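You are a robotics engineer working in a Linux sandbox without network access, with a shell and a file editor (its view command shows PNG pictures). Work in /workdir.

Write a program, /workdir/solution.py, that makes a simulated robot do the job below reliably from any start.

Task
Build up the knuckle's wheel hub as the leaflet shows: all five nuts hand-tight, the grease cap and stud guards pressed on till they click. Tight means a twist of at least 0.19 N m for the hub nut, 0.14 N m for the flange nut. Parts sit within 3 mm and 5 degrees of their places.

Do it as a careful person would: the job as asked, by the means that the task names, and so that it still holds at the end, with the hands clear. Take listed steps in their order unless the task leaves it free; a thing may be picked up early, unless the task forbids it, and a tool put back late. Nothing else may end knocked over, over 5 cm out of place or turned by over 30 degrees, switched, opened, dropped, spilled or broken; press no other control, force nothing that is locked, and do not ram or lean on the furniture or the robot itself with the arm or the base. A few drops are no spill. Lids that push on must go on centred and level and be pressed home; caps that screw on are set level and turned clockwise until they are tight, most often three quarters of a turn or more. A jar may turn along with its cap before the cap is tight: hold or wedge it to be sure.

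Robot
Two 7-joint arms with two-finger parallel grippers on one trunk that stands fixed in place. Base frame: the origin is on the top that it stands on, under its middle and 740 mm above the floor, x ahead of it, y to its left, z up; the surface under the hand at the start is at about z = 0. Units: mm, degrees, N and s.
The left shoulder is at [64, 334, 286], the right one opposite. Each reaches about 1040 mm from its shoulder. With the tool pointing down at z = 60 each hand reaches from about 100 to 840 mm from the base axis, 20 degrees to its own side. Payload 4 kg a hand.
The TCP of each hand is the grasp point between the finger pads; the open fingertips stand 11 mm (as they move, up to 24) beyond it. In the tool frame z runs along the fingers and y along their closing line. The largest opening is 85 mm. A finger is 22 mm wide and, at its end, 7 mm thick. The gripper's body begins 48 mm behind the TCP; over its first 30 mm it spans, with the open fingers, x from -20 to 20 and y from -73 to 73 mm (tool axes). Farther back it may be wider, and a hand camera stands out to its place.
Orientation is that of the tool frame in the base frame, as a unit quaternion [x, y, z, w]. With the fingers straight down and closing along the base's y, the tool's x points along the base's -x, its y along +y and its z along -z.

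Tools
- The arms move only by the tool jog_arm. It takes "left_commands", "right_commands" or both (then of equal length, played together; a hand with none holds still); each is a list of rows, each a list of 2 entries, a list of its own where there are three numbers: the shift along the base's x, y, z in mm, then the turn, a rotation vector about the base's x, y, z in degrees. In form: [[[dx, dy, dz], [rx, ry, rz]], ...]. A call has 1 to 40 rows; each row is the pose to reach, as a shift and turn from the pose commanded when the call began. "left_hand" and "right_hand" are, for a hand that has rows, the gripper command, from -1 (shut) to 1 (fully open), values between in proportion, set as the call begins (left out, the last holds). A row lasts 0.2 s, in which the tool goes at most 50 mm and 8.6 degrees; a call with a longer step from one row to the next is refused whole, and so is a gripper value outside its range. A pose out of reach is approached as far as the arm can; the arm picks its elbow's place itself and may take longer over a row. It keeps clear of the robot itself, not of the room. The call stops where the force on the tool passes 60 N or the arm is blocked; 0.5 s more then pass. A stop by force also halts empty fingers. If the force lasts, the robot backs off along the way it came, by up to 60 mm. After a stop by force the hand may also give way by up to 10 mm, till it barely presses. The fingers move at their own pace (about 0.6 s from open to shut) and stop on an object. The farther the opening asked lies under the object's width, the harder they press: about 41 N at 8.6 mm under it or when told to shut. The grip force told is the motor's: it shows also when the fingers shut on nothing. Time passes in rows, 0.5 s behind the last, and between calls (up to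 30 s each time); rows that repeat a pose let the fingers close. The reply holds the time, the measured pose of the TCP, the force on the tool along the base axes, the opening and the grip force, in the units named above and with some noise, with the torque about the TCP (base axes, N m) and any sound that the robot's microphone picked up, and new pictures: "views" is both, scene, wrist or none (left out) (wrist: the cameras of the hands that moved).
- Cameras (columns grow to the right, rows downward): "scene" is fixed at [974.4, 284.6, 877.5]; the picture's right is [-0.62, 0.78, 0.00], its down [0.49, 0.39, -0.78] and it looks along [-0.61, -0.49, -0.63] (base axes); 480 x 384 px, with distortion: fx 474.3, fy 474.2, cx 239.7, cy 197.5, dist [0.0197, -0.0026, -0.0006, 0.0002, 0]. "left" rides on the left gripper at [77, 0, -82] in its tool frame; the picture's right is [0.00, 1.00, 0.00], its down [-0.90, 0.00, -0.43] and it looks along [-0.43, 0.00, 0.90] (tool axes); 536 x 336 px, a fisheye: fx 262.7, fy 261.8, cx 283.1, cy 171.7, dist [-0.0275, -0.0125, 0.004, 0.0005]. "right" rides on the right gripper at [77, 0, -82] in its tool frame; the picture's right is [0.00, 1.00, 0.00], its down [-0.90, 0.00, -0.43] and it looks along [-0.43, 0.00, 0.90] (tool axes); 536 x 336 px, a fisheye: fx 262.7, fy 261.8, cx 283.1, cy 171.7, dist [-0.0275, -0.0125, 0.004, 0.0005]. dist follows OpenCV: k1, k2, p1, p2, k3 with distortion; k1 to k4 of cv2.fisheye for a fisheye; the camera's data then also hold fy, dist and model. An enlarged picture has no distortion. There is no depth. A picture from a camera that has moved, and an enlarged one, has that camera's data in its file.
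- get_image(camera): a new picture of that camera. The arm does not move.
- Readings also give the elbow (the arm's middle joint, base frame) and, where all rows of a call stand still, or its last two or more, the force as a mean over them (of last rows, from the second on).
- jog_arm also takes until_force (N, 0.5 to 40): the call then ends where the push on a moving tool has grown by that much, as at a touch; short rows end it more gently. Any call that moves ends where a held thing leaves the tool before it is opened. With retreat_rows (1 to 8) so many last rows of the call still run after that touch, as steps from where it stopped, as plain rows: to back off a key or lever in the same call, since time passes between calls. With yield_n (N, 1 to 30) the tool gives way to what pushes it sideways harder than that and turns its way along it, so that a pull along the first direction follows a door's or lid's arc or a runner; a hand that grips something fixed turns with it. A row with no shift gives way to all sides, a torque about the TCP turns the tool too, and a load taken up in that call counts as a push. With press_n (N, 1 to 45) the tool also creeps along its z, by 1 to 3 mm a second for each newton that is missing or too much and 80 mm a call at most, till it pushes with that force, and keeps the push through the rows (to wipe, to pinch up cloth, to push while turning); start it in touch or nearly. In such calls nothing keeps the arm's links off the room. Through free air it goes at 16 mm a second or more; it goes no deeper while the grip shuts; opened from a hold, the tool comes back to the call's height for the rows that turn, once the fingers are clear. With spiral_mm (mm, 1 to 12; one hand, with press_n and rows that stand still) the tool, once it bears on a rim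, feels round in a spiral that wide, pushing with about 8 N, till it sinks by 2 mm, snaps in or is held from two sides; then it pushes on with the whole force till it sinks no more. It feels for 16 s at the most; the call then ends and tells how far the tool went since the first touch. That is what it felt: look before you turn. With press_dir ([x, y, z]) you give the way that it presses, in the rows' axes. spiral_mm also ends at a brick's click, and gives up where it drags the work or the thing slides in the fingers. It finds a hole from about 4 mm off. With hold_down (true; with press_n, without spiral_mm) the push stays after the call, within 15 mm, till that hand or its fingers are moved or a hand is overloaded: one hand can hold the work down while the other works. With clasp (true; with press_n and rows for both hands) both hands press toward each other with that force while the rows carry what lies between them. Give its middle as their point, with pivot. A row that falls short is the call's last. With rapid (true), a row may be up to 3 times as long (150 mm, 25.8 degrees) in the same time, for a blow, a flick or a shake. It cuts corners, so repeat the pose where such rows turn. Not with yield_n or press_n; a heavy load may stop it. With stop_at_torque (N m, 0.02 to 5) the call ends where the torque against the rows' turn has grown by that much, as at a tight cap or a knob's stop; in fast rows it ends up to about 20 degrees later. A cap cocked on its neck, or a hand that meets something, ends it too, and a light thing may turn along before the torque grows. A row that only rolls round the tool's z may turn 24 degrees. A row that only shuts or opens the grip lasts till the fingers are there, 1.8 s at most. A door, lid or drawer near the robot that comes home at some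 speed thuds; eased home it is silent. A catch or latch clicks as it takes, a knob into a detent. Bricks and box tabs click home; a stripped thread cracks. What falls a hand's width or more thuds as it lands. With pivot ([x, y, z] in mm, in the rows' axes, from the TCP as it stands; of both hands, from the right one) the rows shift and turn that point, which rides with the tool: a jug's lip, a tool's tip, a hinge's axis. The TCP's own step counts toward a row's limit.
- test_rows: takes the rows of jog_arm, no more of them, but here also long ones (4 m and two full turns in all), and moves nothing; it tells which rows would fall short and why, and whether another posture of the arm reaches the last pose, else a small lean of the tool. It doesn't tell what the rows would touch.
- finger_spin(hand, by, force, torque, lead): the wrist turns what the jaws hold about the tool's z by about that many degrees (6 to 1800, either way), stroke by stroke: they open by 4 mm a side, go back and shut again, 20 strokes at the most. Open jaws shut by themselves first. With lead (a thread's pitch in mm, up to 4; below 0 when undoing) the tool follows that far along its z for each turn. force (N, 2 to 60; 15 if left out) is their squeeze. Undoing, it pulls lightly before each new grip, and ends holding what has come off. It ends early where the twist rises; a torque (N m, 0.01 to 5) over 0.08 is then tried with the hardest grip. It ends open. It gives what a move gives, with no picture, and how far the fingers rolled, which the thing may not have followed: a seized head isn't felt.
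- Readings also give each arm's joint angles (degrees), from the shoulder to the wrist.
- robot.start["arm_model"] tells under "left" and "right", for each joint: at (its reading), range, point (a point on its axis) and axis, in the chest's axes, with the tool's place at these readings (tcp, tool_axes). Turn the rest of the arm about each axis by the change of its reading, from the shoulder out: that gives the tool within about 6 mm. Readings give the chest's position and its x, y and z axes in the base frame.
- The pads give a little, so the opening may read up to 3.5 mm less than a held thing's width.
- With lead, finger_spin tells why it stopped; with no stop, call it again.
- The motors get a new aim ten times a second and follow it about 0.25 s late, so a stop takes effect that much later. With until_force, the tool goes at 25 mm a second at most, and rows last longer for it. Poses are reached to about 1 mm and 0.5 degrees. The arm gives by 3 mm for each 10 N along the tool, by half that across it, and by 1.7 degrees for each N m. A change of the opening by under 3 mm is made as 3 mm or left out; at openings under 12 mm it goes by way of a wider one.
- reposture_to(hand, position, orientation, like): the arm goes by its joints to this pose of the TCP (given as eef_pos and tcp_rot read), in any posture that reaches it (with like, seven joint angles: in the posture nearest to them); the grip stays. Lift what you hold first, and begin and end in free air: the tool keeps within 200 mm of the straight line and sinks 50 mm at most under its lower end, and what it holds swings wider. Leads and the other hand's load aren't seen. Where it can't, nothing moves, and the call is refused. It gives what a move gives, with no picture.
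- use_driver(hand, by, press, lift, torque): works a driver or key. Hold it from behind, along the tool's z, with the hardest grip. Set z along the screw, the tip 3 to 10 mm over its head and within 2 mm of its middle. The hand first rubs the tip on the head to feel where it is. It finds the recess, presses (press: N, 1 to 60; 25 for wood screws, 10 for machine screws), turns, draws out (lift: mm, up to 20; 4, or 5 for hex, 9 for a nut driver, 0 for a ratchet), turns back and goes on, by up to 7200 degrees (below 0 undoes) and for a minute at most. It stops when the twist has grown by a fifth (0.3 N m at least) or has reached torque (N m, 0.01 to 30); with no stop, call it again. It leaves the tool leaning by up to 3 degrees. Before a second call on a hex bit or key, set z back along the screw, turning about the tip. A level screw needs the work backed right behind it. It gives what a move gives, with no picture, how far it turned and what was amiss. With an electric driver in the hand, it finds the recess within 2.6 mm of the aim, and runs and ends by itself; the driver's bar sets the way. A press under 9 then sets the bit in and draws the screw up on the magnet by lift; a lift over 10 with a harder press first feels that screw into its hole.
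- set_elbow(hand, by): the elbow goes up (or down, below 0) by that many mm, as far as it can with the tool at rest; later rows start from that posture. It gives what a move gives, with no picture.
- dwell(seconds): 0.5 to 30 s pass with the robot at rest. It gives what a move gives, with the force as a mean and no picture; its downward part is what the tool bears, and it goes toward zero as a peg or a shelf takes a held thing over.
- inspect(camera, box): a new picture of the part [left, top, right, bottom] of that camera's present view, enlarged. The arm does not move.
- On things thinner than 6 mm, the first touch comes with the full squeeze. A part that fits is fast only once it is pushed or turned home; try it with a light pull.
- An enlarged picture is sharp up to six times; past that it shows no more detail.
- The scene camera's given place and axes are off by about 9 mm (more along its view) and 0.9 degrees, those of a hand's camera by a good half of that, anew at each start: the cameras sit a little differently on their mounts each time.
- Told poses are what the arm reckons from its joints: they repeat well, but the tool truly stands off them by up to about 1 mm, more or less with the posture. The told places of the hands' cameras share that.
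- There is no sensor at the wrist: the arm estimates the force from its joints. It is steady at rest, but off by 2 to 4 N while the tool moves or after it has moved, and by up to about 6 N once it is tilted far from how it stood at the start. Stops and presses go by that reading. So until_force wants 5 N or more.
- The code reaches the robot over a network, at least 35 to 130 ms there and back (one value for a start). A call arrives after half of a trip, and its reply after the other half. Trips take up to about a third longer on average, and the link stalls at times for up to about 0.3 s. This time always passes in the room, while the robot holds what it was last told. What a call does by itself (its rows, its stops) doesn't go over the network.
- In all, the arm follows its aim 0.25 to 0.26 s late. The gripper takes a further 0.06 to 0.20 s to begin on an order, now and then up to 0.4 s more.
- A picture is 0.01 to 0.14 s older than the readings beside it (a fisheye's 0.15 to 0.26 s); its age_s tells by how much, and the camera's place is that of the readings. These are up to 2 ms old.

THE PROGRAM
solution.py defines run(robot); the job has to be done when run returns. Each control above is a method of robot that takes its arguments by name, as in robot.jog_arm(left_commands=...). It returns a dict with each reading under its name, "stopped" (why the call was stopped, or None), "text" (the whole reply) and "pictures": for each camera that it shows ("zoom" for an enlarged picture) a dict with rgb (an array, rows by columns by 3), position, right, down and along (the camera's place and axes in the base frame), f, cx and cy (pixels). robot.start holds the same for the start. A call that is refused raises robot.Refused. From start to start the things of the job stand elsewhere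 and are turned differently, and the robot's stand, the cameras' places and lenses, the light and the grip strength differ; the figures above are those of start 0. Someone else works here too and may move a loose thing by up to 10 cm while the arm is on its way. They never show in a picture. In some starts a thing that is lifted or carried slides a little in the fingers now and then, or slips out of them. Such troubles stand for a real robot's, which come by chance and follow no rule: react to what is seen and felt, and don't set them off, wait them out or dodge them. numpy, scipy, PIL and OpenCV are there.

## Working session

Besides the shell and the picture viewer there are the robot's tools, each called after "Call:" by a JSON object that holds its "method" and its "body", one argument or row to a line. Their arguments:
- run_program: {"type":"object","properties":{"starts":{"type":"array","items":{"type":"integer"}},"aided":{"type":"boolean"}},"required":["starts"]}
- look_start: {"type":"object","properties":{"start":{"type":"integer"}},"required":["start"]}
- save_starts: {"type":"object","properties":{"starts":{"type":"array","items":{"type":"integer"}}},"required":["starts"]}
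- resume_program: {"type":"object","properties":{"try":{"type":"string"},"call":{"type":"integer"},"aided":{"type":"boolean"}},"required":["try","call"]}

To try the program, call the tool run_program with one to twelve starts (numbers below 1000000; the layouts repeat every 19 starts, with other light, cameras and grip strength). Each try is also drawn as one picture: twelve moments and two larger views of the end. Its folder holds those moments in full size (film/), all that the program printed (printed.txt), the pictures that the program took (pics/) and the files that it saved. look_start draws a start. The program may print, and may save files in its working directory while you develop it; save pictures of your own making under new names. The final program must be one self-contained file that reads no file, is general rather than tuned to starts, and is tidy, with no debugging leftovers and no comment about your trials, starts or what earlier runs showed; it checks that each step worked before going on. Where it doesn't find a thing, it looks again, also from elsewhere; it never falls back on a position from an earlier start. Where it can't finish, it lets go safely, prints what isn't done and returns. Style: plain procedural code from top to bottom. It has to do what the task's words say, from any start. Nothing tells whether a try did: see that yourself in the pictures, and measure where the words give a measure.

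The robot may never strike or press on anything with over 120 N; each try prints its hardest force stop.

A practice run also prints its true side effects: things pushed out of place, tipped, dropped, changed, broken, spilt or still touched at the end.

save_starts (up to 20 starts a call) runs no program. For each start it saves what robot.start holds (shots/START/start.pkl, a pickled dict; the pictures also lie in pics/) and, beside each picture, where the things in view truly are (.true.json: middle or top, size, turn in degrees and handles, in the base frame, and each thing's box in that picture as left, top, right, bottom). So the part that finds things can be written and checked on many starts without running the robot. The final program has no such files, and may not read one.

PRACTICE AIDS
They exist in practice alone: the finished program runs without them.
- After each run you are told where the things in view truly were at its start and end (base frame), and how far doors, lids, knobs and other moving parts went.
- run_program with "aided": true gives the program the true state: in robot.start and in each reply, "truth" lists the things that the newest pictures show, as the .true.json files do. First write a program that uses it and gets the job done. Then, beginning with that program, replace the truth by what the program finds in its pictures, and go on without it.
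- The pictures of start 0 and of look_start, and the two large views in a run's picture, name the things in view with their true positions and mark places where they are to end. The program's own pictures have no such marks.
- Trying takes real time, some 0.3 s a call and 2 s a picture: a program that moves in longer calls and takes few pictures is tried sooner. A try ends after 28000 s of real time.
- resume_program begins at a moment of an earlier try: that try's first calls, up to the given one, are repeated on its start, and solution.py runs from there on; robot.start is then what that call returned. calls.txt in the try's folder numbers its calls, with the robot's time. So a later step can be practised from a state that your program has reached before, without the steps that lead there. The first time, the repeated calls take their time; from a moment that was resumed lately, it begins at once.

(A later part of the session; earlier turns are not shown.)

View /tmp/s.png

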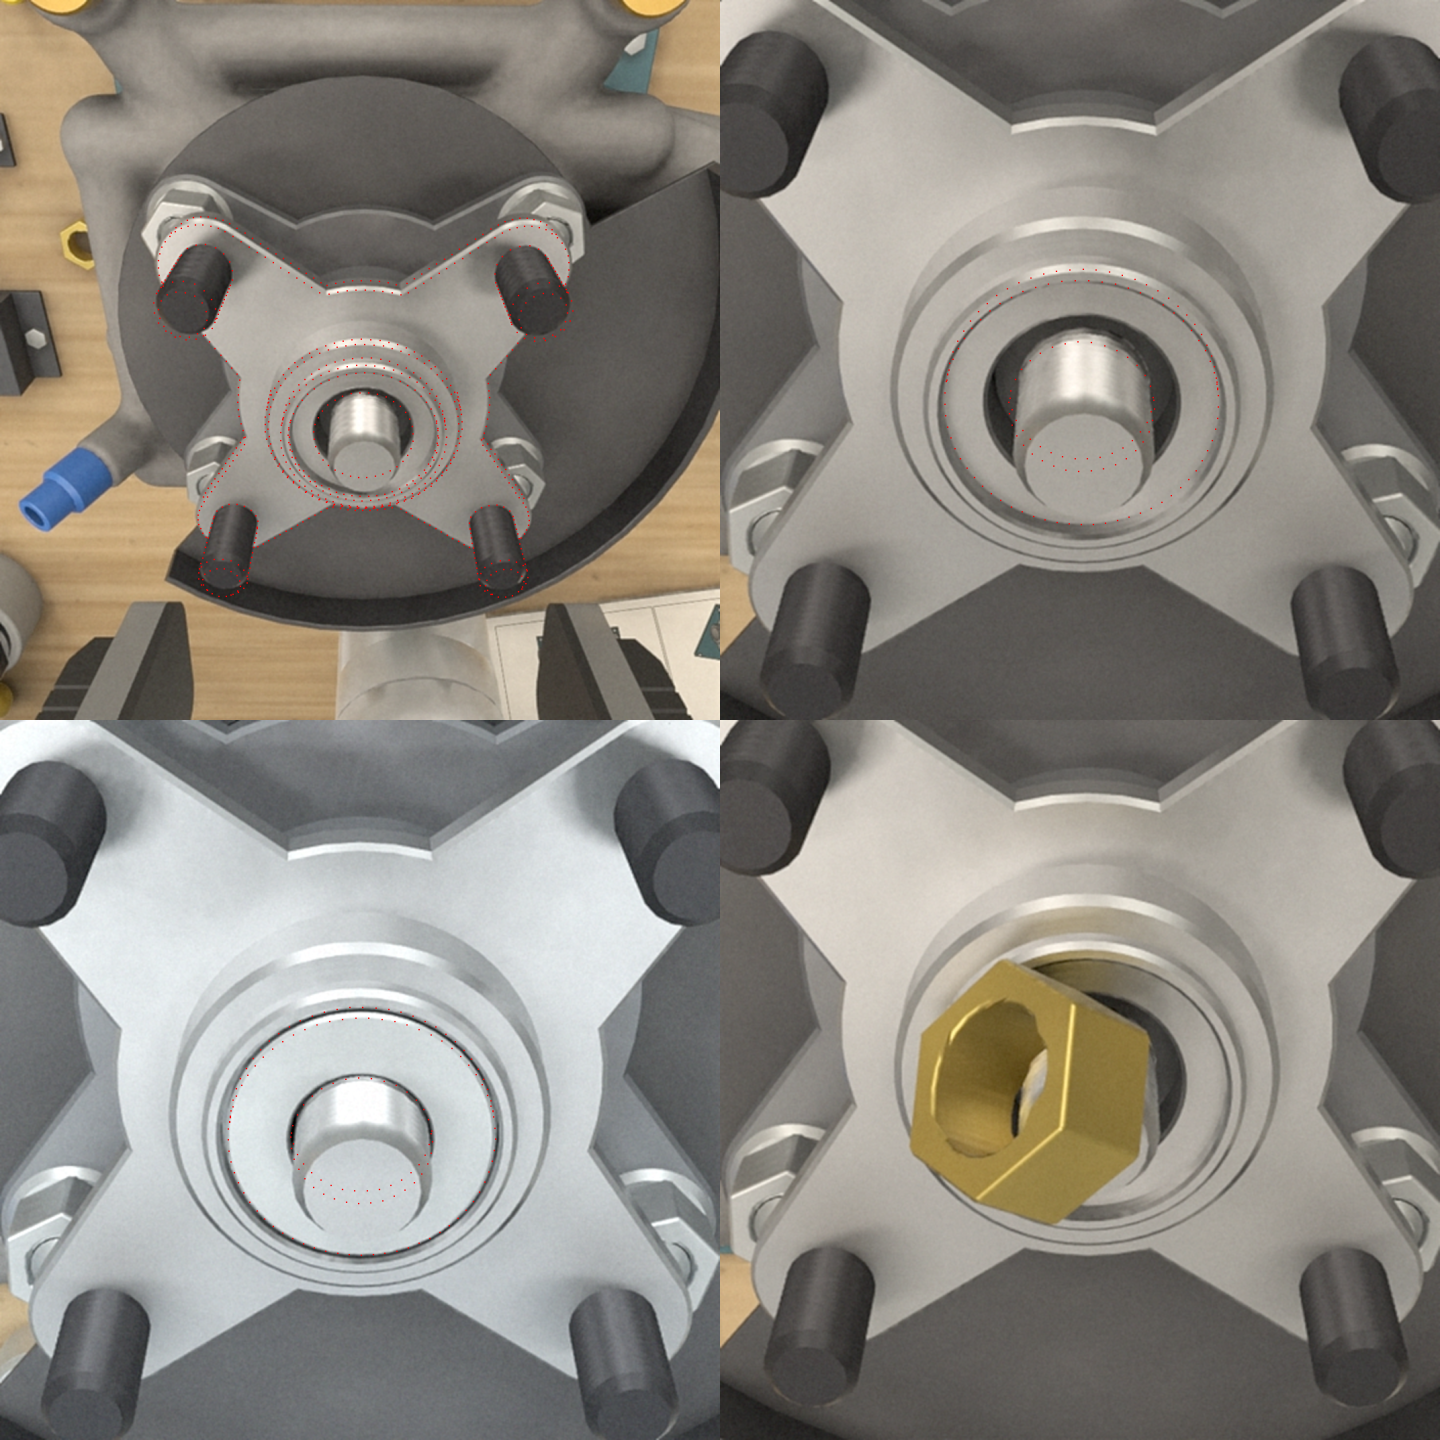

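```bash
cd /workdir; ls; wc -l src/*; cat src/00_head.py src/02_frames.py src/05_shapes.py src/07_models.py
```

```text
dev
pics
runs
shots
solution.py
src
start0
v
   25 src/00_head.py
   56 src/02_frames.py
  127 src/05_shapes.py
  123 src/07_models.py
  184 src/10_motion.py
  164 src/20_camera.py
   64 src/30_knuckle.py
  223 src/35_finding.py
  223 src/40_planning.py
  349 src/50_steps.py
   23 src/60_run.py
 1561 total
import re
from itertools import product

import cv2
import numpy as np
from scipy.ndimage import binary_erosion
from scipy.optimize import least_squares
from scipy.spatial import cKDTree
from scipy.spatial.distance import cdist
from scipy.spatial.transform import Rotation as Rot

X, Y, Z = np.eye(3)
FLIP = np.diag([1.0, -1.0, -1.0])

SHOULDER = {'left': np.array([60.0, 330.0, 285.7]), 'right': np.array([60.0, -330.0, 285.7])}
INWARD = {'left': -1, 'right': 1}
UPPER_ARM, FOREARM, WRIST_TO_TCP = 420.8, 314.4, 309.5
PERCH_HEIGHT = 454.0  # of the wrist over the shoulder
JOINT_LIMITS = np.array([175, 126, 175, 145, 175, 117, 175])

world = {'hand': 'right'}
readings = {}
things = []
fitted = []

# ---------------------------------------------------------------- frames

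def turn(axis, degrees):
    """Rotation matrix about an axis."""
    axis = np.asarray(axis, float)
    return Rot.from_rotvec(axis / np.linalg.norm(axis) * degrees, degrees=True).as_matrix()


def frame(place=(0, 0, 0), axes=np.eye(3)):
    pose = np.eye(4)
    pose[:3, :3], pose[:3, 3] = axes, place
    return pose


def upright(x, y, z=0.0, yaw=0.0):
    return frame([x, y, z], turn(Z, yaw))


def facing_down(yaw, lean=0.0):
    """Tool axes with the camera toward yaw and the wrist leaning that way by lean."""
    return turn(Z, yaw) @ turn(Y, lean) @ FLIP


def shifted(pose, shift):
    return frame(pose[:3, 3] + shift, pose[:3, :3])


def placed(pose, points):
    return np.asarray(points, float) @ pose[:3, :3].T + pose[:3, 3]


def wrapped(degrees, period=360.0):
    return (degrees + period / 2) % period - period / 2


def heading(vector):
    return np.degrees(np.arctan2(vector[1], vector[0]))


def angle_between(a, b):
    return np.degrees(np.arctan2(np.linalg.norm(np.cross(a, b)), np.dot(a, b)))


def tipping(start, end):
    """The shortest rotation that takes one direction into another."""
    axis = np.cross(start, end)
    if np.linalg.norm(axis) < 1e-9:
        axis = np.cross(start, X if abs(start[0]) < 0.9 else Y)
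    return turn(axis, angle_between(start, end))


def gap(a, b):
    """Distance and angle between two poses."""
    return np.linalg.norm(a[:3, 3] - b[:3, 3]), np.degrees(Rot.from_matrix(a[:3, :3].T @ b[:3, :3]).magnitude())


# ---------------------------------------------------------------- shapes

def lathe(profile, at=(0, 0)):
    """A round piece from (radius, height) pairs, bottom to top."""
    radii, heights = np.array(profile, float).T
    return dict(at=np.array(at, float), radii=radii, heights=heights)


def rod(radius, low, high, at=(0, 0)):
    return lathe([(radius, low), (radius, high)], at)


def prism(corners, low, high):
    """An upright piece over the convex hull of the corners."""
    corners = cv2.convexHull(np.array(corners, np.float32))[:, 0].astype(float)
    sides = np.roll(corners, -1, 0) - corners
    normals = sides[:, ::-1] * [1, -1] / np.linalg.norm(sides, axis=1)[:, None]
    return dict(corners=corners, normals=normals, limits=(normals * corners).sum(1), heights=np.array([low, high], float))


def block(x0, x1, y0, y1, low, high):
    return prism([(x0, y0), (x1, y0), (x1, y1), (x0, y1)], low, high)


def circle(radius, count, at=(0, 0), first=0.0, span=None):
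    angles = np.radians(first + (np.arange(count) * 360 / count if span is None else np.linspace(0, span, count)))
    return np.array(at) + radius * np.stack([np.cos(angles), np.sin(angles)], 1)


def four(x, y):
    return [(x, y), (-x, y), (-x, -y), (x, -y)]


def within(piece, points):
    z = points[..., 2]
    hit = (z >= piece['heights'][0]) & (z <= piece['heights'][-1])
    flat = points[hit][:, :2]
    if 'radii' in piece:
        hit[hit] = np.hypot(*(flat - piece['at']).T) <= np.interp(z[hit], piece['heights'], piece['radii'])
    else:
        hit[hit] = (flat @ piece['normals'].T <= piece['limits']).all(1)
    return hit


def solid_at(shape, points):
    hit = np.any([within(piece, points) for piece in shape['pieces']], 0)
    for hole in shape['holes']:
        hit[hit] = ~within(hole, points[hit])
    return hit


def lumps_of(piece):
    """A piece as convex lumps, each given by its corners."""
    if 'radii' not in piece:
        return [np.array([(*c, z) for z in piece['heights'] for c in piece['corners']])]
    rims = [[(*c, z) for c in circle(r, 24, piece['at'])] for r, z in zip(piece['radii'], piece['heights'])]
    return [np.array(a + b) for a, b in zip(rims, rims[1:]) if a[0][2] < b[0][2]]


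def lines_of(piece, spacing):
    """Points on the rims and corners of a piece, each with its tangent."""
    rows = []
    if 'radii' in piece:
        for radius, z in zip(piece['radii'], piece['heights']):
            rows += [(*(piece['at'] + radius * c), z, -c[1], c[0], 0)
                     for c in circle(1, max(16, int(2 * np.pi * radius / spacing)), first=z)]
        return np.array(rows)
    low, high = piece['heights']
    for k, (a, b) in enumerate(zip(piece['corners'], np.roll(piece['corners'], -1, 0))):
        length = np.linalg.norm(b - a)
        count = max(1, round(length / spacing))
        rows += [(*(a + (b - a) * (i + 0.5) / count), z, *((b - a) / length), 0) for i in range(count) for z in (low, high)]
        if piece['normals'][k] @ piece['normals'][k - 1] < 0.8:
            rows += [(*a, z, 0, 0, 1) for z in np.arange(low + spacing / 2, high, spacing)]
    return np.array(rows)


def make_shape(pieces, holes=(), spacing=1.0, **facts):
    """A solid with its creases, and a cloud of points that fills it."""
    shape = dict(pieces=pieces, holes=holes, spacing=spacing, **facts)
    lines = np.vstack([lines_of(piece, spacing) for piece in [*pieces, *holes]])
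    points, tangents = lines[:, :3], lines[:, 3:]
    across = np.cross(tangents, np.where(np.abs(tangents[:, 2:]) > 0.9, X, Z))
    ring = circle(1, 24, first=7.5)
    around = ring[:, :1, None] * across + ring[:, 1:, None] * np.cross(tangents, across)
    full = solid_at(shape, points + 0.15 * around)
    share = full.mean(0)
    crease = (share > 0.1) & (share < 0.9) & (np.abs(share - 0.5) > 0.06)
    outward = (around * ~full[..., None]).sum(0)[crease]
    shape['creases'] = points[crease], tangents[crease], outward / np.linalg.norm(outward, axis=1)[:, None]
    shape['lumps'] = [lump for piece in pieces for lump in lumps_of(piece)]
    shape['hull'] = np.vstack(shape['lumps'])
    low, high = shape['hull'].min(0), shape['hull'].max(0)
    cell = np.minimum(np.minimum(4.0, 2 * spacing), (high - low) / 10)
    lattice = np.stack(np.meshgrid(*[np.arange(a + c / 2, b, c) for a, b, c in zip(low, high, cell)]), -1)
    inside = solid_at(shape, lattice)
    shape['filling'] = lattice[inside]
    skin = np.vstack([shape['creases'][0], lattice[inside & ~binary_erosion(inside)]])
    shape['skin'] = skin[np.unique(np.round(skin / (1.5 * spacing + 0.5)), axis=0, return_index=True)[1]]
    shape['painted'] = shape['filling'][shape['filling'][:, 2] > shape.get('bare', 0)]
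    shape['middle'], shape['size'] = (low + high) / 2, high - low
    return shape


def edges_from(shape, eye):
    """The creases and outlines that an eye (in the shape's frame) sees, as points and tangents."""
    points, tangents, outward = ([part] for part in shape['creases'])
    for piece in shape['pieces']:
        if 'radii' not in piece:
            continue
        toward = eye[:2] - piece['at']
        for k in np.flatnonzero(np.diff(piece['radii']) == 0):
            radius = piece['radii'][k]
            z = np.arange(piece['heights'][k] + shape['spacing'] / 2, piece['heights'][k + 1], shape['spacing'])
            if radius >= np.linalg.norm(toward):
                continue
            spread = np.degrees(np.arccos(radius / np.linalg.norm(toward)))
            for side in circle(1, 2, first=heading(toward) - spread, span=2 * spread):
                points.append(np.c_[np.tile(piece['at'] + radius * side, (len(z), 1)), z])
                tangents.append(np.tile(Z, (len(z), 1)))
                outward.append(np.tile([*side, 0], (len(z), 1)))
    points, tangents, outward = np.vstack(points), np.vstack(tangents), np.vstack(outward)
    rays = (eye - points) / np.linalg.norm(eye - points, axis=1)[:, None]
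    steps = np.r_[np.geomspace(0.3, 10, 16), np.arange(13, 0.8 * np.linalg.norm(shape['size']), 3)]
    seen = ~solid_at(shape, points + 0.12 * outward + steps[:, None, None] * rays).any(0)
    seen &= (np.abs((rays * tangents).sum(1)) < 0.97) & (points[:, 2] >= shape.get('sunk', -1))
    return points[seen], tangents[seen]

# ---------------------------------------------------------------- the things of the job

def eared(radius, ears, ear_radius, root, low, high):
    """A round flange with tapering ears."""
    return [rod(radius, low, high)] + [
        prism([*circle(ear_radius, 20, at), *circle(root, 2, first=heading(at) + 90)], low, high) for at in ears]


def hexagon(across_flats, low, high, at=(0, 0), first=0.0):
    return prism(circle(across_flats / np.sqrt(3), 6, at, first), low, high)


def mirrored(corners, low, high):
    return prism(corners + [(-x, y) for x, y in corners], low, high)


def bolted(half_x, half_y):
    """The foot plate of a fixture with its two bolts."""
    return [block(-half_x, half_x, -half_y, half_y, 0, 4)] + [rod(5.4, 4, 8, (0, s * (half_y - 7.6))) for s in (1, -1)]


STUDS = four(36, 43)
WHEEL_STUDS = four(34.6, 34.6)
EARS = [(90, 66), (90, -62)]

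# A part's frame has z along its axis, pointing up once it is fitted. "rests" are the tilts at which it can lie
# on the bench; "period" is the turn after which it looks the same (0 for round parts).
SHAPES = {
    'bush': make_shape(
        [lathe([(4.6, 0), (5.6, 1), (5.6, 20), (10, 20), (10, 29.2), (9.2, 30)])], [rod(3.2, 0, 30)],
        colour='gold', rests=(0, 78, 90, 180), period=0),
    'sensor': make_shape(
        [lathe([(3.7, 0), (3.7, 14), (8, 14), (8, 26.4), (6, 28), (6, 38)])], [rod(3.8, 30, 38)],
        colour='blue', bare=14, rests=(0, 90, 180), period=0),
    'shield': make_shape(
        [rod(68, 0, 2), prism([(0, 0), *circle(99.2, 33, first=50, span=160)], 0, 16)],
        [rod(39, 0, 2), rod(96.8, 2, 16)] + [rod(5.7, 0, 2, at[::-1]) for at in STUDS], 2.5,
        colour='grey', rests=(0,), period=360),
    'bearing': make_shape(
        [lathe([(31, 0), (31, 25.3), (26, 25.3), (26, 43), (25.2, 44), (21.7, 44), (21.7, 47.2), (21.1, 48)])]
        + eared(39, [at[::-1] for at in STUDS], 12, 24, 25.3, 30.6),
        [rod(18.5, 0, 48)] + [rod(5.7, 25.3, 30.6, at[::-1]) for at in STUDS], 2.0,
        colour='grey', rests=(0, 180), period=180),
    'flange nut': make_shape(
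        [lathe([(10.5, 0), (10.5, 0.5), (8.4, 2.4)]), hexagon(16.6, 1.5, 13, first=30)], [rod(6, 0, 13)],
        colour='grey', rests=(0, 90, 180), period=60),
    'seal': make_shape([rod(28.5, 0, 8)], [rod(22, 0, 8)], 2.0, colour='red', rests=(0,), period=0),
    'hub': make_shape(
        [lathe([(18, 0), (18, 46), (23, 46), (23, 61.2), (22.2, 62), (19, 62), (19, 65.7)])]
        + eared(30.6, WHEEL_STUDS, 10.2, 19.5, 46, 52) + [lathe([(6, 52), (6, 74.2), (4.6, 76)], at) for at in WHEEL_STUDS],
        [rod(11.5, 0, 64), rod(17.2, 64, 65.7)], 2.0, colour='grey', rests=(0, 57, 180), period=90),
    'washer': make_shape([rod(16, 0, 3)], [rod(8.5, 0, 3)], 1.5, colour='bright', rests=(0,), period=0),
    'hub nut': make_shape([hexagon(24, 0, 13, first=30)], [rod(8.6, 0, 13)], colour='gold', rests=(0, 90), period=60),
    'cap': make_shape(
        [lathe([(21.6, 0), (21.6, 21), (20, 24)])], [rod(19.6, 0, 20)], 1.5, colour='grey', rests=(0, 90, 180), period=0),
    'guard': make_shape(
        [lathe([(8.6, 0), (8.6, 23), (8, 25)])], [rod(6, 0, 22)], colour='yellow', rests=(0, 90, 180), period=0),
    'hub holder': make_shape(
        [block(-28, 28, -28, 28, 4, 28)] + bolted(28, 44), [rod(19.3, 4, 28)], 2.0,
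        colour='grey', rests=(0,), period=180, level=4.0),
    'rack': make_shape(
        [block(-13, 13, -60, 60, 4, 27)] + bolted(13, 76), [rod(5.5, 7, 27, (0, y)) for y in (-42, 0, 42)], 2.0,
        colour='grey', rests=(0,), period=180),
    'washer rest': make_shape(
        [block(-15, 15, -7, 7, 4, 12)] + bolted(17.5, 24), [], 1.5,
        colour='grey', rests=(0,), period=180, level=12.0),
}
NUTS = ('flange nut', 'hub nut')
FIXTURES = ('hub holder', 'rack', 'washer rest')

SPINDLE = make_shape([lathe([(11, 232), (11, 271), (8, 275.8), (8, 290.3), (6.6, 292)])]
                     + [lathe([(5, 232), (5, 250.2), (3.6, 252)], at) for at in STUDS])
PLATE = make_shape([block(-190, 68, -139, 126, 0, 10)], spacing=3.0)
KNUCKLE = make_shape(
    [rod(7, 10, 16, (x, y)) for x in (-178, 57) for y in (-126, 113)]
    + [rod(25, 10, 150), rod(15, 10, 165, (25, -115)), block(-58, 58, 68, 110, 10, 42), rod(60, 226, 229),
       mirrored([(14, 129), (30, 122), (42, 95), (42, 55)], 40, 80), mirrored([(30, 120), (47, 106), (52, 30)], 80, 104),
       mirrored([(42, 113), (55, 95), (56, 20)], 104, 135), mirrored([(48, 105), (57, 90), (60, 0)], 135, 170),
       prism([(-56, 94), (56, 94), (80, 50), (80, -60), (55, -80), (-66, -80), (-75, -20)], 150, 224),
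       prism([(-149, -62), (-149, -100), (-60, -85), (-60, 5)], 150, 195),
       prism([(-112, -48), (-100, -74), (-60, -80), (-60, 0)], 195, 214),
       prism([(-40, -85), (55, -75), (50, -143), (5, -143)], 160, 216)]
    + [rod(16, 186, 224, at) for at in EARS], spacing=3.0)
TRUNK = make_shape(
    [rod(54, 0, 85), block(-110, 76, -37, 37, 80, 108), rod(25, 100, 800, (8, 0))]
    + [lathe([(48, 0), (48, 150), (72, 210), (72, 340)], at[:2]) for at in SHOULDER.values()], spacing=4.0)
IDLE_ARM = make_shape([rod(70, 55, 300)], spacing=12.0)

# How a part is held: the height of the fingertips on it from above, the height at which it is held from the side,
# its width, and the places (x, y, turn of the hand).
ALL_ROUND = [(0, 0, yaw) for yaw in range(0, 360, 15)]
GRIPS = {
    'bush': (21, 27, 20, ALL_ROUND),
    'sensor': (14.5, 22, 16, ALL_ROUND),
    'shield': (3.5, 11, 3, [(*at, heading(at) + side) for at in circle(98, 7, first=85, span=90) for side in (90, -90)]),
    'bearing': (32, 39, 52, ALL_ROUND),
    'flange nut': (2.5, 9, 19, ALL_ROUND),
    'seal': (1.0, 5, 57, ALL_ROUND),
    'hub': (53.5, 22, 46, [(0, 0, yaw) for yaw in range(0, 360, 90)]),
    'washer': (-1, 0, 32, ALL_ROUND),
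    'hub nut': (2, 9, 26, ALL_ROUND),
    'cap': (3, 14, 43, ALL_ROUND),
    'guard': (3, 15, 17, ALL_ROUND),
}
BENCH = np.array([[-50.0, -990.0], [512.0, 390.0]])


def tip_reach(width):
    """How far the fingertips stand beyond the TCP at this opening."""
    return 24.2 - 0.94 * (57.15 - np.sqrt(57.15 ** 2 - (width / 2 - 4.9) ** 2))


def gripper_boxes(width):
    """The hand as boxes in the tool frame: low and high corners."""
    half, tip = width / 2, tip_reach(width)
    finger = [(11, half, half + 7, tip - 38, tip), (11, half, half + 13.5, tip - 46, tip - 6),
              (15, half - 1, half + 26, tip - 50, tip - 39), (16, half - 1, min(half + 43, 74), tip - 66, tip - 45),
              (20, half - 1, min(half + 58, 74), -80, tip - 64)]
    boxes = [[(-x, min(s * a, s * b), low), (x, max(s * a, s * b), high)] for x, a, b, low, high in finger for s in (1, -1)]
    return np.array(boxes + [[(-20, -45, -102), (20, 45, -48)], [(-56, -20, -125), (-20, 20, -84)],
                             [(30, -24, -130), (101, 24, -84)], [(30, -48, -180), (82, 48, -148)]])
```

```bash
cd /workdir; cat src/10_motion.py src/20_camera.py
```

```text
# ---------------------------------------------------------------- moving the working arm

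def act(control, **arguments):
    reply = getattr(world['robot'], control)(**arguments)
    readings.update(reply)
    if re.search('heard:.*(snap|click)', reply['text']):
        world['clicked'] = True
    return reply


def reading(name):
    return readings[world['hand'] + '_' + name]


def tool():
    return frame(reading('eef_pos'), Rot.from_quat(reading('tcp_rot')).as_matrix())


def shoulder():
    return SHOULDER[world['hand']]


def wrist_of(pose):
    return pose[:3, 3] - WRIST_TO_TCP * pose[:3, 2]


def joints_for(pose):
    """Joint angles with the elbow up, and the least room to a joint limit in degrees."""
    side = INWARD[world['hand']]
    reach = wrist_of(pose) - shoulder()
    length, swing = np.linalg.norm(reach), heading(reach)
    if not 200 < length < UPPER_ARM + FOREARM - 12:
        return None, -90.0
    lift = np.degrees(np.arccos((UPPER_ARM ** 2 + length ** 2 - FOREARM ** 2) / (2 * UPPER_ARM * length)))
    bend = np.degrees(np.arccos((length ** 2 - UPPER_ARM ** 2 - FOREARM ** 2) / (2 * UPPER_ARM * FOREARM)))
    pitch = angle_between(Z, reach) - lift
    rest = (turn(Z, swing) @ turn(Y, pitch + bend)).T @ pose[:3, :3] @ turn(Z, 180)
    twist = wrapped(heading(rest[:, 2]), 180.0)
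    rest = turn(Z, -twist) @ rest
    nod = np.degrees(np.arctan2(rest[0, 2], rest[2, 2]))
    roll = heading((turn(Y, -nod) @ rest)[:, 0])
    angles = np.array([side * swing, pitch, 0, bend, -side * twist, nod, -side * roll])
    return angles, min(np.min(JOINT_LIMITS - np.abs(angles)), nod - 12)


def arm_terms(pose):
    """A pose as the arm sees it: swing, reach and height of the wrist, lean and roll of the tool."""
    reach = wrist_of(pose) - shoulder()
    swing = heading(reach)
    axes = turn(Z, -swing) @ pose[:3, :3]
    lean = tipping(-Z, axes[:, 2])
    return np.array([swing, np.hypot(*reach[:2]), reach[2], *Rot.from_matrix(lean).as_rotvec()[:2],
                     heading((lean.T @ axes)[:, 0])])


def pose_from(terms):
    axes = turn(Z, terms[0]) @ Rot.from_rotvec([terms[3], terms[4], 0]).as_matrix() @ facing_down(terms[5])
    wrist = shoulder() + turn(Z, terms[0]) @ [terms[1], 0, terms[2]]
    return frame(wrist + WRIST_TO_TCP * axes[:, 2], axes)


def perch(pose):
    """The upright pose above everything from which the tool comes down to this one."""
    swing, reach, _, _, _, roll = arm_terms(pose)
    side = INWARD[world['hand']]
    return pose_from([side * min(side * swing, 66), np.clip(reach, 250, 470), PERCH_HEIGHT, 0, 0, np.clip(roll, -160, 160)])


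def parking():
    return pose_from([-55 * INWARD[world['hand']], 265, PERCH_HEIGHT, 0, 0, 0])


def line(start, end, step=40.0):
    """Poses along the straight way from start to end."""
    distance, angle = gap(start, end)
    count = int(max(1, np.ceil(distance / step), np.ceil(angle / 7)))
    spin = Rot.from_matrix(end[:3, :3] @ start[:3, :3].T).as_rotvec()
    return [frame(start[:3, 3] + (end[:3, 3] - start[:3, 3]) * k / count,
                  Rot.from_rotvec(spin * k / count).as_matrix() @ start[:3, :3]) for k in range(1, count + 1)]


def arc(start, end, step=40.0, straight=False):
    """Poses round the shoulder, or straight, from start to end; the last joint never passes its limit."""
    a, b = arm_terms(start), arm_terms(end)
    count = len(line(start, end, step))
    while True:
        poses = [start] + [pose_from(a + (b - a) * k / count) for k in range(1, count + 1)]
        if straight:
            poses = [frame(at, pose[:3, :3]) for at, pose in zip(np.linspace(start[:3, 3], end[:3, 3], count + 1), poses)]
        excess = (np.array([gap(p, q) for p, q in zip(poses, poses[1:])]) / [1.1 * step, 7.7]).max()
        if excess <= 1:
            return poses[1:]
        count = int(np.ceil(count * excess))


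def rows_for(start, poses):
    return [[(pose[:3, 3] - start[:3, 3]).tolist(),
             Rot.from_matrix(pose[:3, :3] @ start[:3, :3].T).as_rotvec(degrees=True).tolist()] for pose in poses]


def follow(poses, width=None, **options):
    """Takes the tool through the poses, with the jaws at that width. Gives why it stopped, or None."""
    if width is not None:
        options[world['hand'] + '_hand'] = float(np.clip(width / 42.5 - 1, -1, 1))
    start = tool()
    poses = line(start, poses[0]) + list(poses[1:])
    for first in range(0, len(poses), 40):
        part = poses[first:first + 40]
        if act('jog_arm', **{world['hand'] + '_commands': rows_for(start, part)}, **options)['stopped']:
            break
        start = part[-1]
    return readings['stopped']


def arrive(poses, width=None, within=1.5):
    """Follows a way through free air, and makes sure that the tool got to its end."""
    stopped = follow(poses, width)
    for _ in range(2):
        distance, angle = gap(tool(), poses[-1])
        if stopped or distance > 25 or max(distance, 2 * angle) < within:
            break
        stopped = follow(poses[-1:] * 2)
    if stopped or gap(tool(), poses[-1])[0] > 6:
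        raise RuntimeError(stopped or 'the hand fell short of its aim')


def set_jaws(width):
    follow([tool()], width)


def reposture(pose):
    act('reposture_to', hand=world['hand'], position=pose[:3, 3].tolist(),
        orientation=Rot.from_matrix(pose[:3, :3]).as_quat().tolist(), like=joints_for(pose)[0].tolist())


def ahead(way, pose):
    """The rest of a way, from its pose nearest to this one."""
    return way[int(np.argmin([sum(gap(pose, other)) for other in way])):]


def index_at(way, distance):
    """The first pose of a way that lies so far from its low end."""
    return next(k for k, pose in enumerate(way) if gap(pose, way[0])[0] > distance)


def leave():
    """Goes back up the way by which the tool came down. A way runs from its low end to a perch."""
    rest = ahead(world['way'], tool())[1:] if world['way'] else []
    if rest:
        arrive(rest, within=5)


def swing_to(pose):
    """Goes to another perch. Long swings go by the joints, which keeps the elbow up."""
    leave()
    start, end = arm_terms(tool()), arm_terms(pose)
    count = int(abs(end[0] - start[0]) / 65) + 1
    if abs(end[0] - start[0]) > 25 or abs(reading('joint angles')[2]) > 12:
        for k in range(1, count + 1):
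            reposture(pose_from(start + (end - start) * k / count))
    if max(gap(tool(), pose)) > 3:
        arrive(arc(tool(), pose), within=5)


def change_hand(hand):
    """Parks the working arm, and goes on with this one."""
    if hand != world['hand']:
        swing_to(parking())
        world['hand'] = hand
        world['way'] = []


def enter(way, end=0, width=None, within=1.5):
    """Comes down a way as far as its pose with that index."""
    swing_to(way[-1])
    world['way'] = way
    arrive(way[end:][::-1], width, within)


def visit(pose):
    """Goes to a pose high over the bench."""
    enter([pose] + arc(pose, perch(pose)), within=5)

# ---------------------------------------------------------------- the hand's camera

def project(view, points):
    local = (points - view['pose'][:3, 3]) @ view['pose'][:3, :3]
    return view['centre'] + view['f'] * local[..., :2] / np.maximum(local[..., 2:], 1.0)


def outline_mask(view, point_sets, grow=2):
    mask = np.zeros(view['rgb'].shape[:2], np.uint8)
    for points in point_sets:
        pixels = (8 * np.clip(project(view, points), -3000, 3000)).round().astype(np.int32)
        cv2.fillConvexPoly(mask, cv2.convexHull(pixels), 1, shift=3)
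    return cv2.dilate(mask, np.ones((2 * grow + 1,) * 2)) > 0


def shape_mask(view, shape, pose, grow=2):
    return outline_mask(view, [placed(pose, corners) for corners in shape['lumps']], grow)


def aim_view(view):
    """Sets the camera's pose from the mount, and masks the fingers."""
    view['pose'] = view['tool'] @ world['mount']
    corners = [[(x, y, z) for x in box[:, 0] for y in box[:, 1] for z in box[:, 2]]
               for box in gripper_boxes(view['opening'])[:11]]
    view['fingers'] = outline_mask(view, [placed(view['tool'], box) for box in corners])


def make_view(picture, pose, width):
    tone = np.log(picture['rgb'].astype(np.float32) + 16)
    view = dict(rgb=picture['rgb'], tone=cv2.GaussianBlur(tone, (0, 0), 0.9), f=picture['f'],
                centre=np.array([picture['cx'], picture['cy']]), tool=pose, opening=width)
    aim_view(view)
    return view


def lookup(image, pixels, outside):
    column, row = np.round(pixels[..., 0]).astype(int), np.round(pixels[..., 1]).astype(int)
    inside = (column >= 2) & (row >= 2) & (column < image.shape[1] - 2) & (row < image.shape[0] - 2)
    return np.where(inside, image[row * inside, column * inside], outside)


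def visible_edges(view, shape, pose, hidden):
    """The edges of a shape that show in a view, in the shape's frame, and their share of all that face it."""
    points, tangents = edges_from(shape, placed(np.linalg.inv(pose), view['pose'][:3, 3]))
    shown = ~lookup(hidden, project(view, placed(pose, points)), True)
    return points[shown], tangents[shown], shown.mean() if len(shown) else 0.0


def edge_pulls(view, pose, points, tangents, reach):
    """For each edge point: how far across the nearest edge of the picture lies (pixels), how much that
    counts, and how the point's pixel moves with a shift of the point."""
    spots = placed(pose, points)
    pixels = project(view, spots)
    slopes = np.stack([(project(view, spots + 0.01 * axis) - pixels) / 0.01 for axis in (X, Y, Z)], 2)
    along = np.einsum('nij,nj->ni', slopes, tangents @ pose[:3, :3].T)
    normal = along[:, ::-1] * [1, -1] / np.linalg.norm(along, axis=1)[:, None]
    offsets = np.arange(-reach - 1, reach + 1.01, 0.5)
    probes = (pixels[:, None] + offsets[:, None] * normal[:, None]).astype(np.float32)
    sideways = (1.5 * normal[:, None, ::-1] * [1, -1]).astype(np.float32)
    tones = sum(cv2.remap(view['tone'], probes + k * sideways, None, cv2.INTER_LINEAR, borderMode=cv2.BORDER_REPLICATE)
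                for k in (-1, 0, 1)) / 3
    steep = np.linalg.norm(tones[:, 2:] - tones[:, :-2], axis=2)
    before, here, after = steep[:, :-2], steep[:, 1:-1], steep[:, 2:]
    offsets = offsets[2:-2]
    merit = ((here >= before) & (here > after)) * np.minimum(here / 0.06, 1) * np.exp(-(offsets / reach) ** 2)
    best, rows = merit.argmax(1), np.arange(len(spots))
    before, here, after = before[rows, best], here[rows, best], after[rows, best]
    fine = np.clip((before - after) / (2 * (before - 2 * here + after) - 1e-9), -1, 1)
    weight = (merit[rows, best] > 0) * np.clip((here - 0.015) / 0.05, 0, 1)
    return offsets[best] + 0.5 * fine, weight, np.einsum('ni,nij->nj', normal, slopes)


def nudged(pose, step, centre):
    """The pose after a small shift and a small turn (radians) about a centre."""
    spin = Rot.from_rotvec(step[3:]).as_matrix()
    return frame(centre + step[:3] + spin @ (pose[:3, 3] - centre), spin @ pose[:3, :3])


def fit(view, shape, pose, play, hidden, reach=2.5, axes=np.eye(3)):
    """Moves a shape onto its edges in the view. Play is how far it may be off, along and about the axes
    (mm, degrees); reach is how far edges are sought (mm). Gives the pose and the share of edges that agree."""
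    scale = view['f'] / np.linalg.norm(placed(pose, shape['middle']) - view['pose'][:3, 3])
    freedom = np.kron(np.eye(2), axes) * np.r_[play[:3], np.radians(play[3:])]
    moved = np.zeros(6)
    for turn_count, pixels in enumerate(np.geomspace(max(reach * scale, 2.0), 1.5, 8)):
        if turn_count % 3 == 0:
            points, tangents, _ = visible_edges(view, shape, pose, hidden)
        if len(points) < 12:
            return pose, 0.0
        centre = placed(pose, shape['middle'])
        pull, weight, slope = edge_pulls(view, pose, points, tangents, np.ceil(2 * pixels) / 2)
        rows = np.c_[slope, np.cross(placed(pose, points) - centre, slope)] @ freedom
        step = np.zeros(6)
        for _ in range(4):
            trust = 0.15 * weight / (1 + ((pull - rows @ step) / (0.4 * pixels)) ** 2)
            step = np.linalg.solve(rows.T @ (rows * trust[:, None]) + np.eye(6), rows.T @ (trust * pull) - moved)
        moved += step
        pose = nudged(pose, freedom @ step, centre)
    return pose, float(np.mean(weight * np.exp(-0.5 * (pull - rows @ step) ** 2)))


def grain(view):
    """The direction of the picture's edges as a double angle, as long as the edge is strong (1 at most)."""
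    if 'grain' not in view:
        dx, dy = (cv2.Sobel(view['tone'], cv2.CV_32F, *order, scale=1 / 8) for order in ((1, 0), (0, 1)))
        energy = cv2.GaussianBlur(np.dstack([(dx * dx - dy * dy).sum(2), (2 * dx * dy).sum(2)]), (0, 0), 0.8)
        size = np.linalg.norm(energy, axis=2) + 1e-9
        view['grain'] = (energy[..., 0] + 1j * energy[..., 1]) / size * np.clip((np.sqrt(size) - 0.01) / 0.04, 0, 1)
    return view['grain']


def sweep(view, shape, pose, shifts, hidden, spins=((0, 0, 0),), keep=20):
    """Tries a pose at many shifts and small turns (rotation vectors); gives the best poses and their scores."""
    centre, middle = shifts.mean(0), placed(pose, shape['middle'])
    points, tangents = edges_from(shape, placed(np.linalg.inv(shifted(pose, centre)), view['pose'][:3, 3]))
    chosen = np.random.default_rng(0).permutation(len(points))[:144]
    spins = np.radians(spins)
    turns = Rot.from_rotvec(spins).as_matrix().transpose(0, 2, 1)
    points = middle + (placed(pose, points[chosen]) - middle) @ turns
    along = project(view, points + centre + tangents[chosen] @ pose[:3, :3].T @ turns) - project(view, points + centre)
    wanted = -np.exp(-2j * np.arctan2(along[..., 1], along[..., 0]))
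    field = np.where(hidden, np.nan, grain(view))
    spin, shift = np.divmod(np.arange(len(spins) * len(shifts)), len(shifts))
    total = np.zeros(len(spin))
    for first in range(0, len(chosen), 16):
        found = lookup(field, project(view, points[spin, first:first + 16] + shifts[shift, None]), np.nan)
        agree = np.maximum((found * wanted[spin, first:first + 16]).real, 0) ** 2 / (np.abs(found) + 1e-6)
        total += np.nan_to_num(agree, nan=0.25).sum(1)
        best = np.argsort(-total)[:max(keep, len(total) // 3)]
        spin, shift, total = spin[best], shift[best], total[best]
    return ([nudged(pose, np.r_[shifts[j], spins[i]], middle) for i, j in zip(spin[:keep], shift[:keep])],
            total[:keep] / len(chosen))


def grid(centre, half, step):
    span = np.arange(-(half // step), half // step + 1) * step
    return np.stack(np.meshgrid(centre[0] + span, centre[1] + span, [0.0]), -1).reshape(-1, 3)


def camera_pose(aim, distance, axes, ray=(-0.3, 0.0, 0.954)):
    """The tool's pose from which the camera sees a point at that distance, along that ray of the tool."""
    return frame(aim - axes @ (world['mount'][:3, 3] + distance * np.array(ray)), axes)


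def box_round(points, pose, least=30):
    """The part of the fisheye picture that holds the points."""
    lens = world['lens']
    local = placed(np.linalg.inv(pose @ world['mount']), points)
    off = np.hypot(local[:, 0], local[:, 1]) + 1e-9
    angle = np.arctan2(off, local[:, 2])
    bent = angle * np.polyval([*lens['dist'][::-1], 1], angle ** 2)
    pixels = [lens['cx'], lens['cy']] + local[:, :2] * (bent / off)[:, None] * [lens['f'], lens['fy']]
    size = np.array(lens['rgb'].shape[1::-1])
    low, high = np.clip(pixels.min(0), 0, size), np.clip(pixels.max(0), 0, size)
    half = np.maximum((high - low) / 2, least)
    centre = np.clip((low + high) / 2, half, size - half)
    return [int(v) for v in (*(centre - half), *(centre + half))]


def look(points=None, box=None):
    """An enlarged picture of the right hand's camera that holds the points."""
    reply = act('inspect', camera='right', box=box or box_round(np.asarray(points), tool()))
    return make_view(reply['pictures']['zoom'], tool(), reading('opening'))
```

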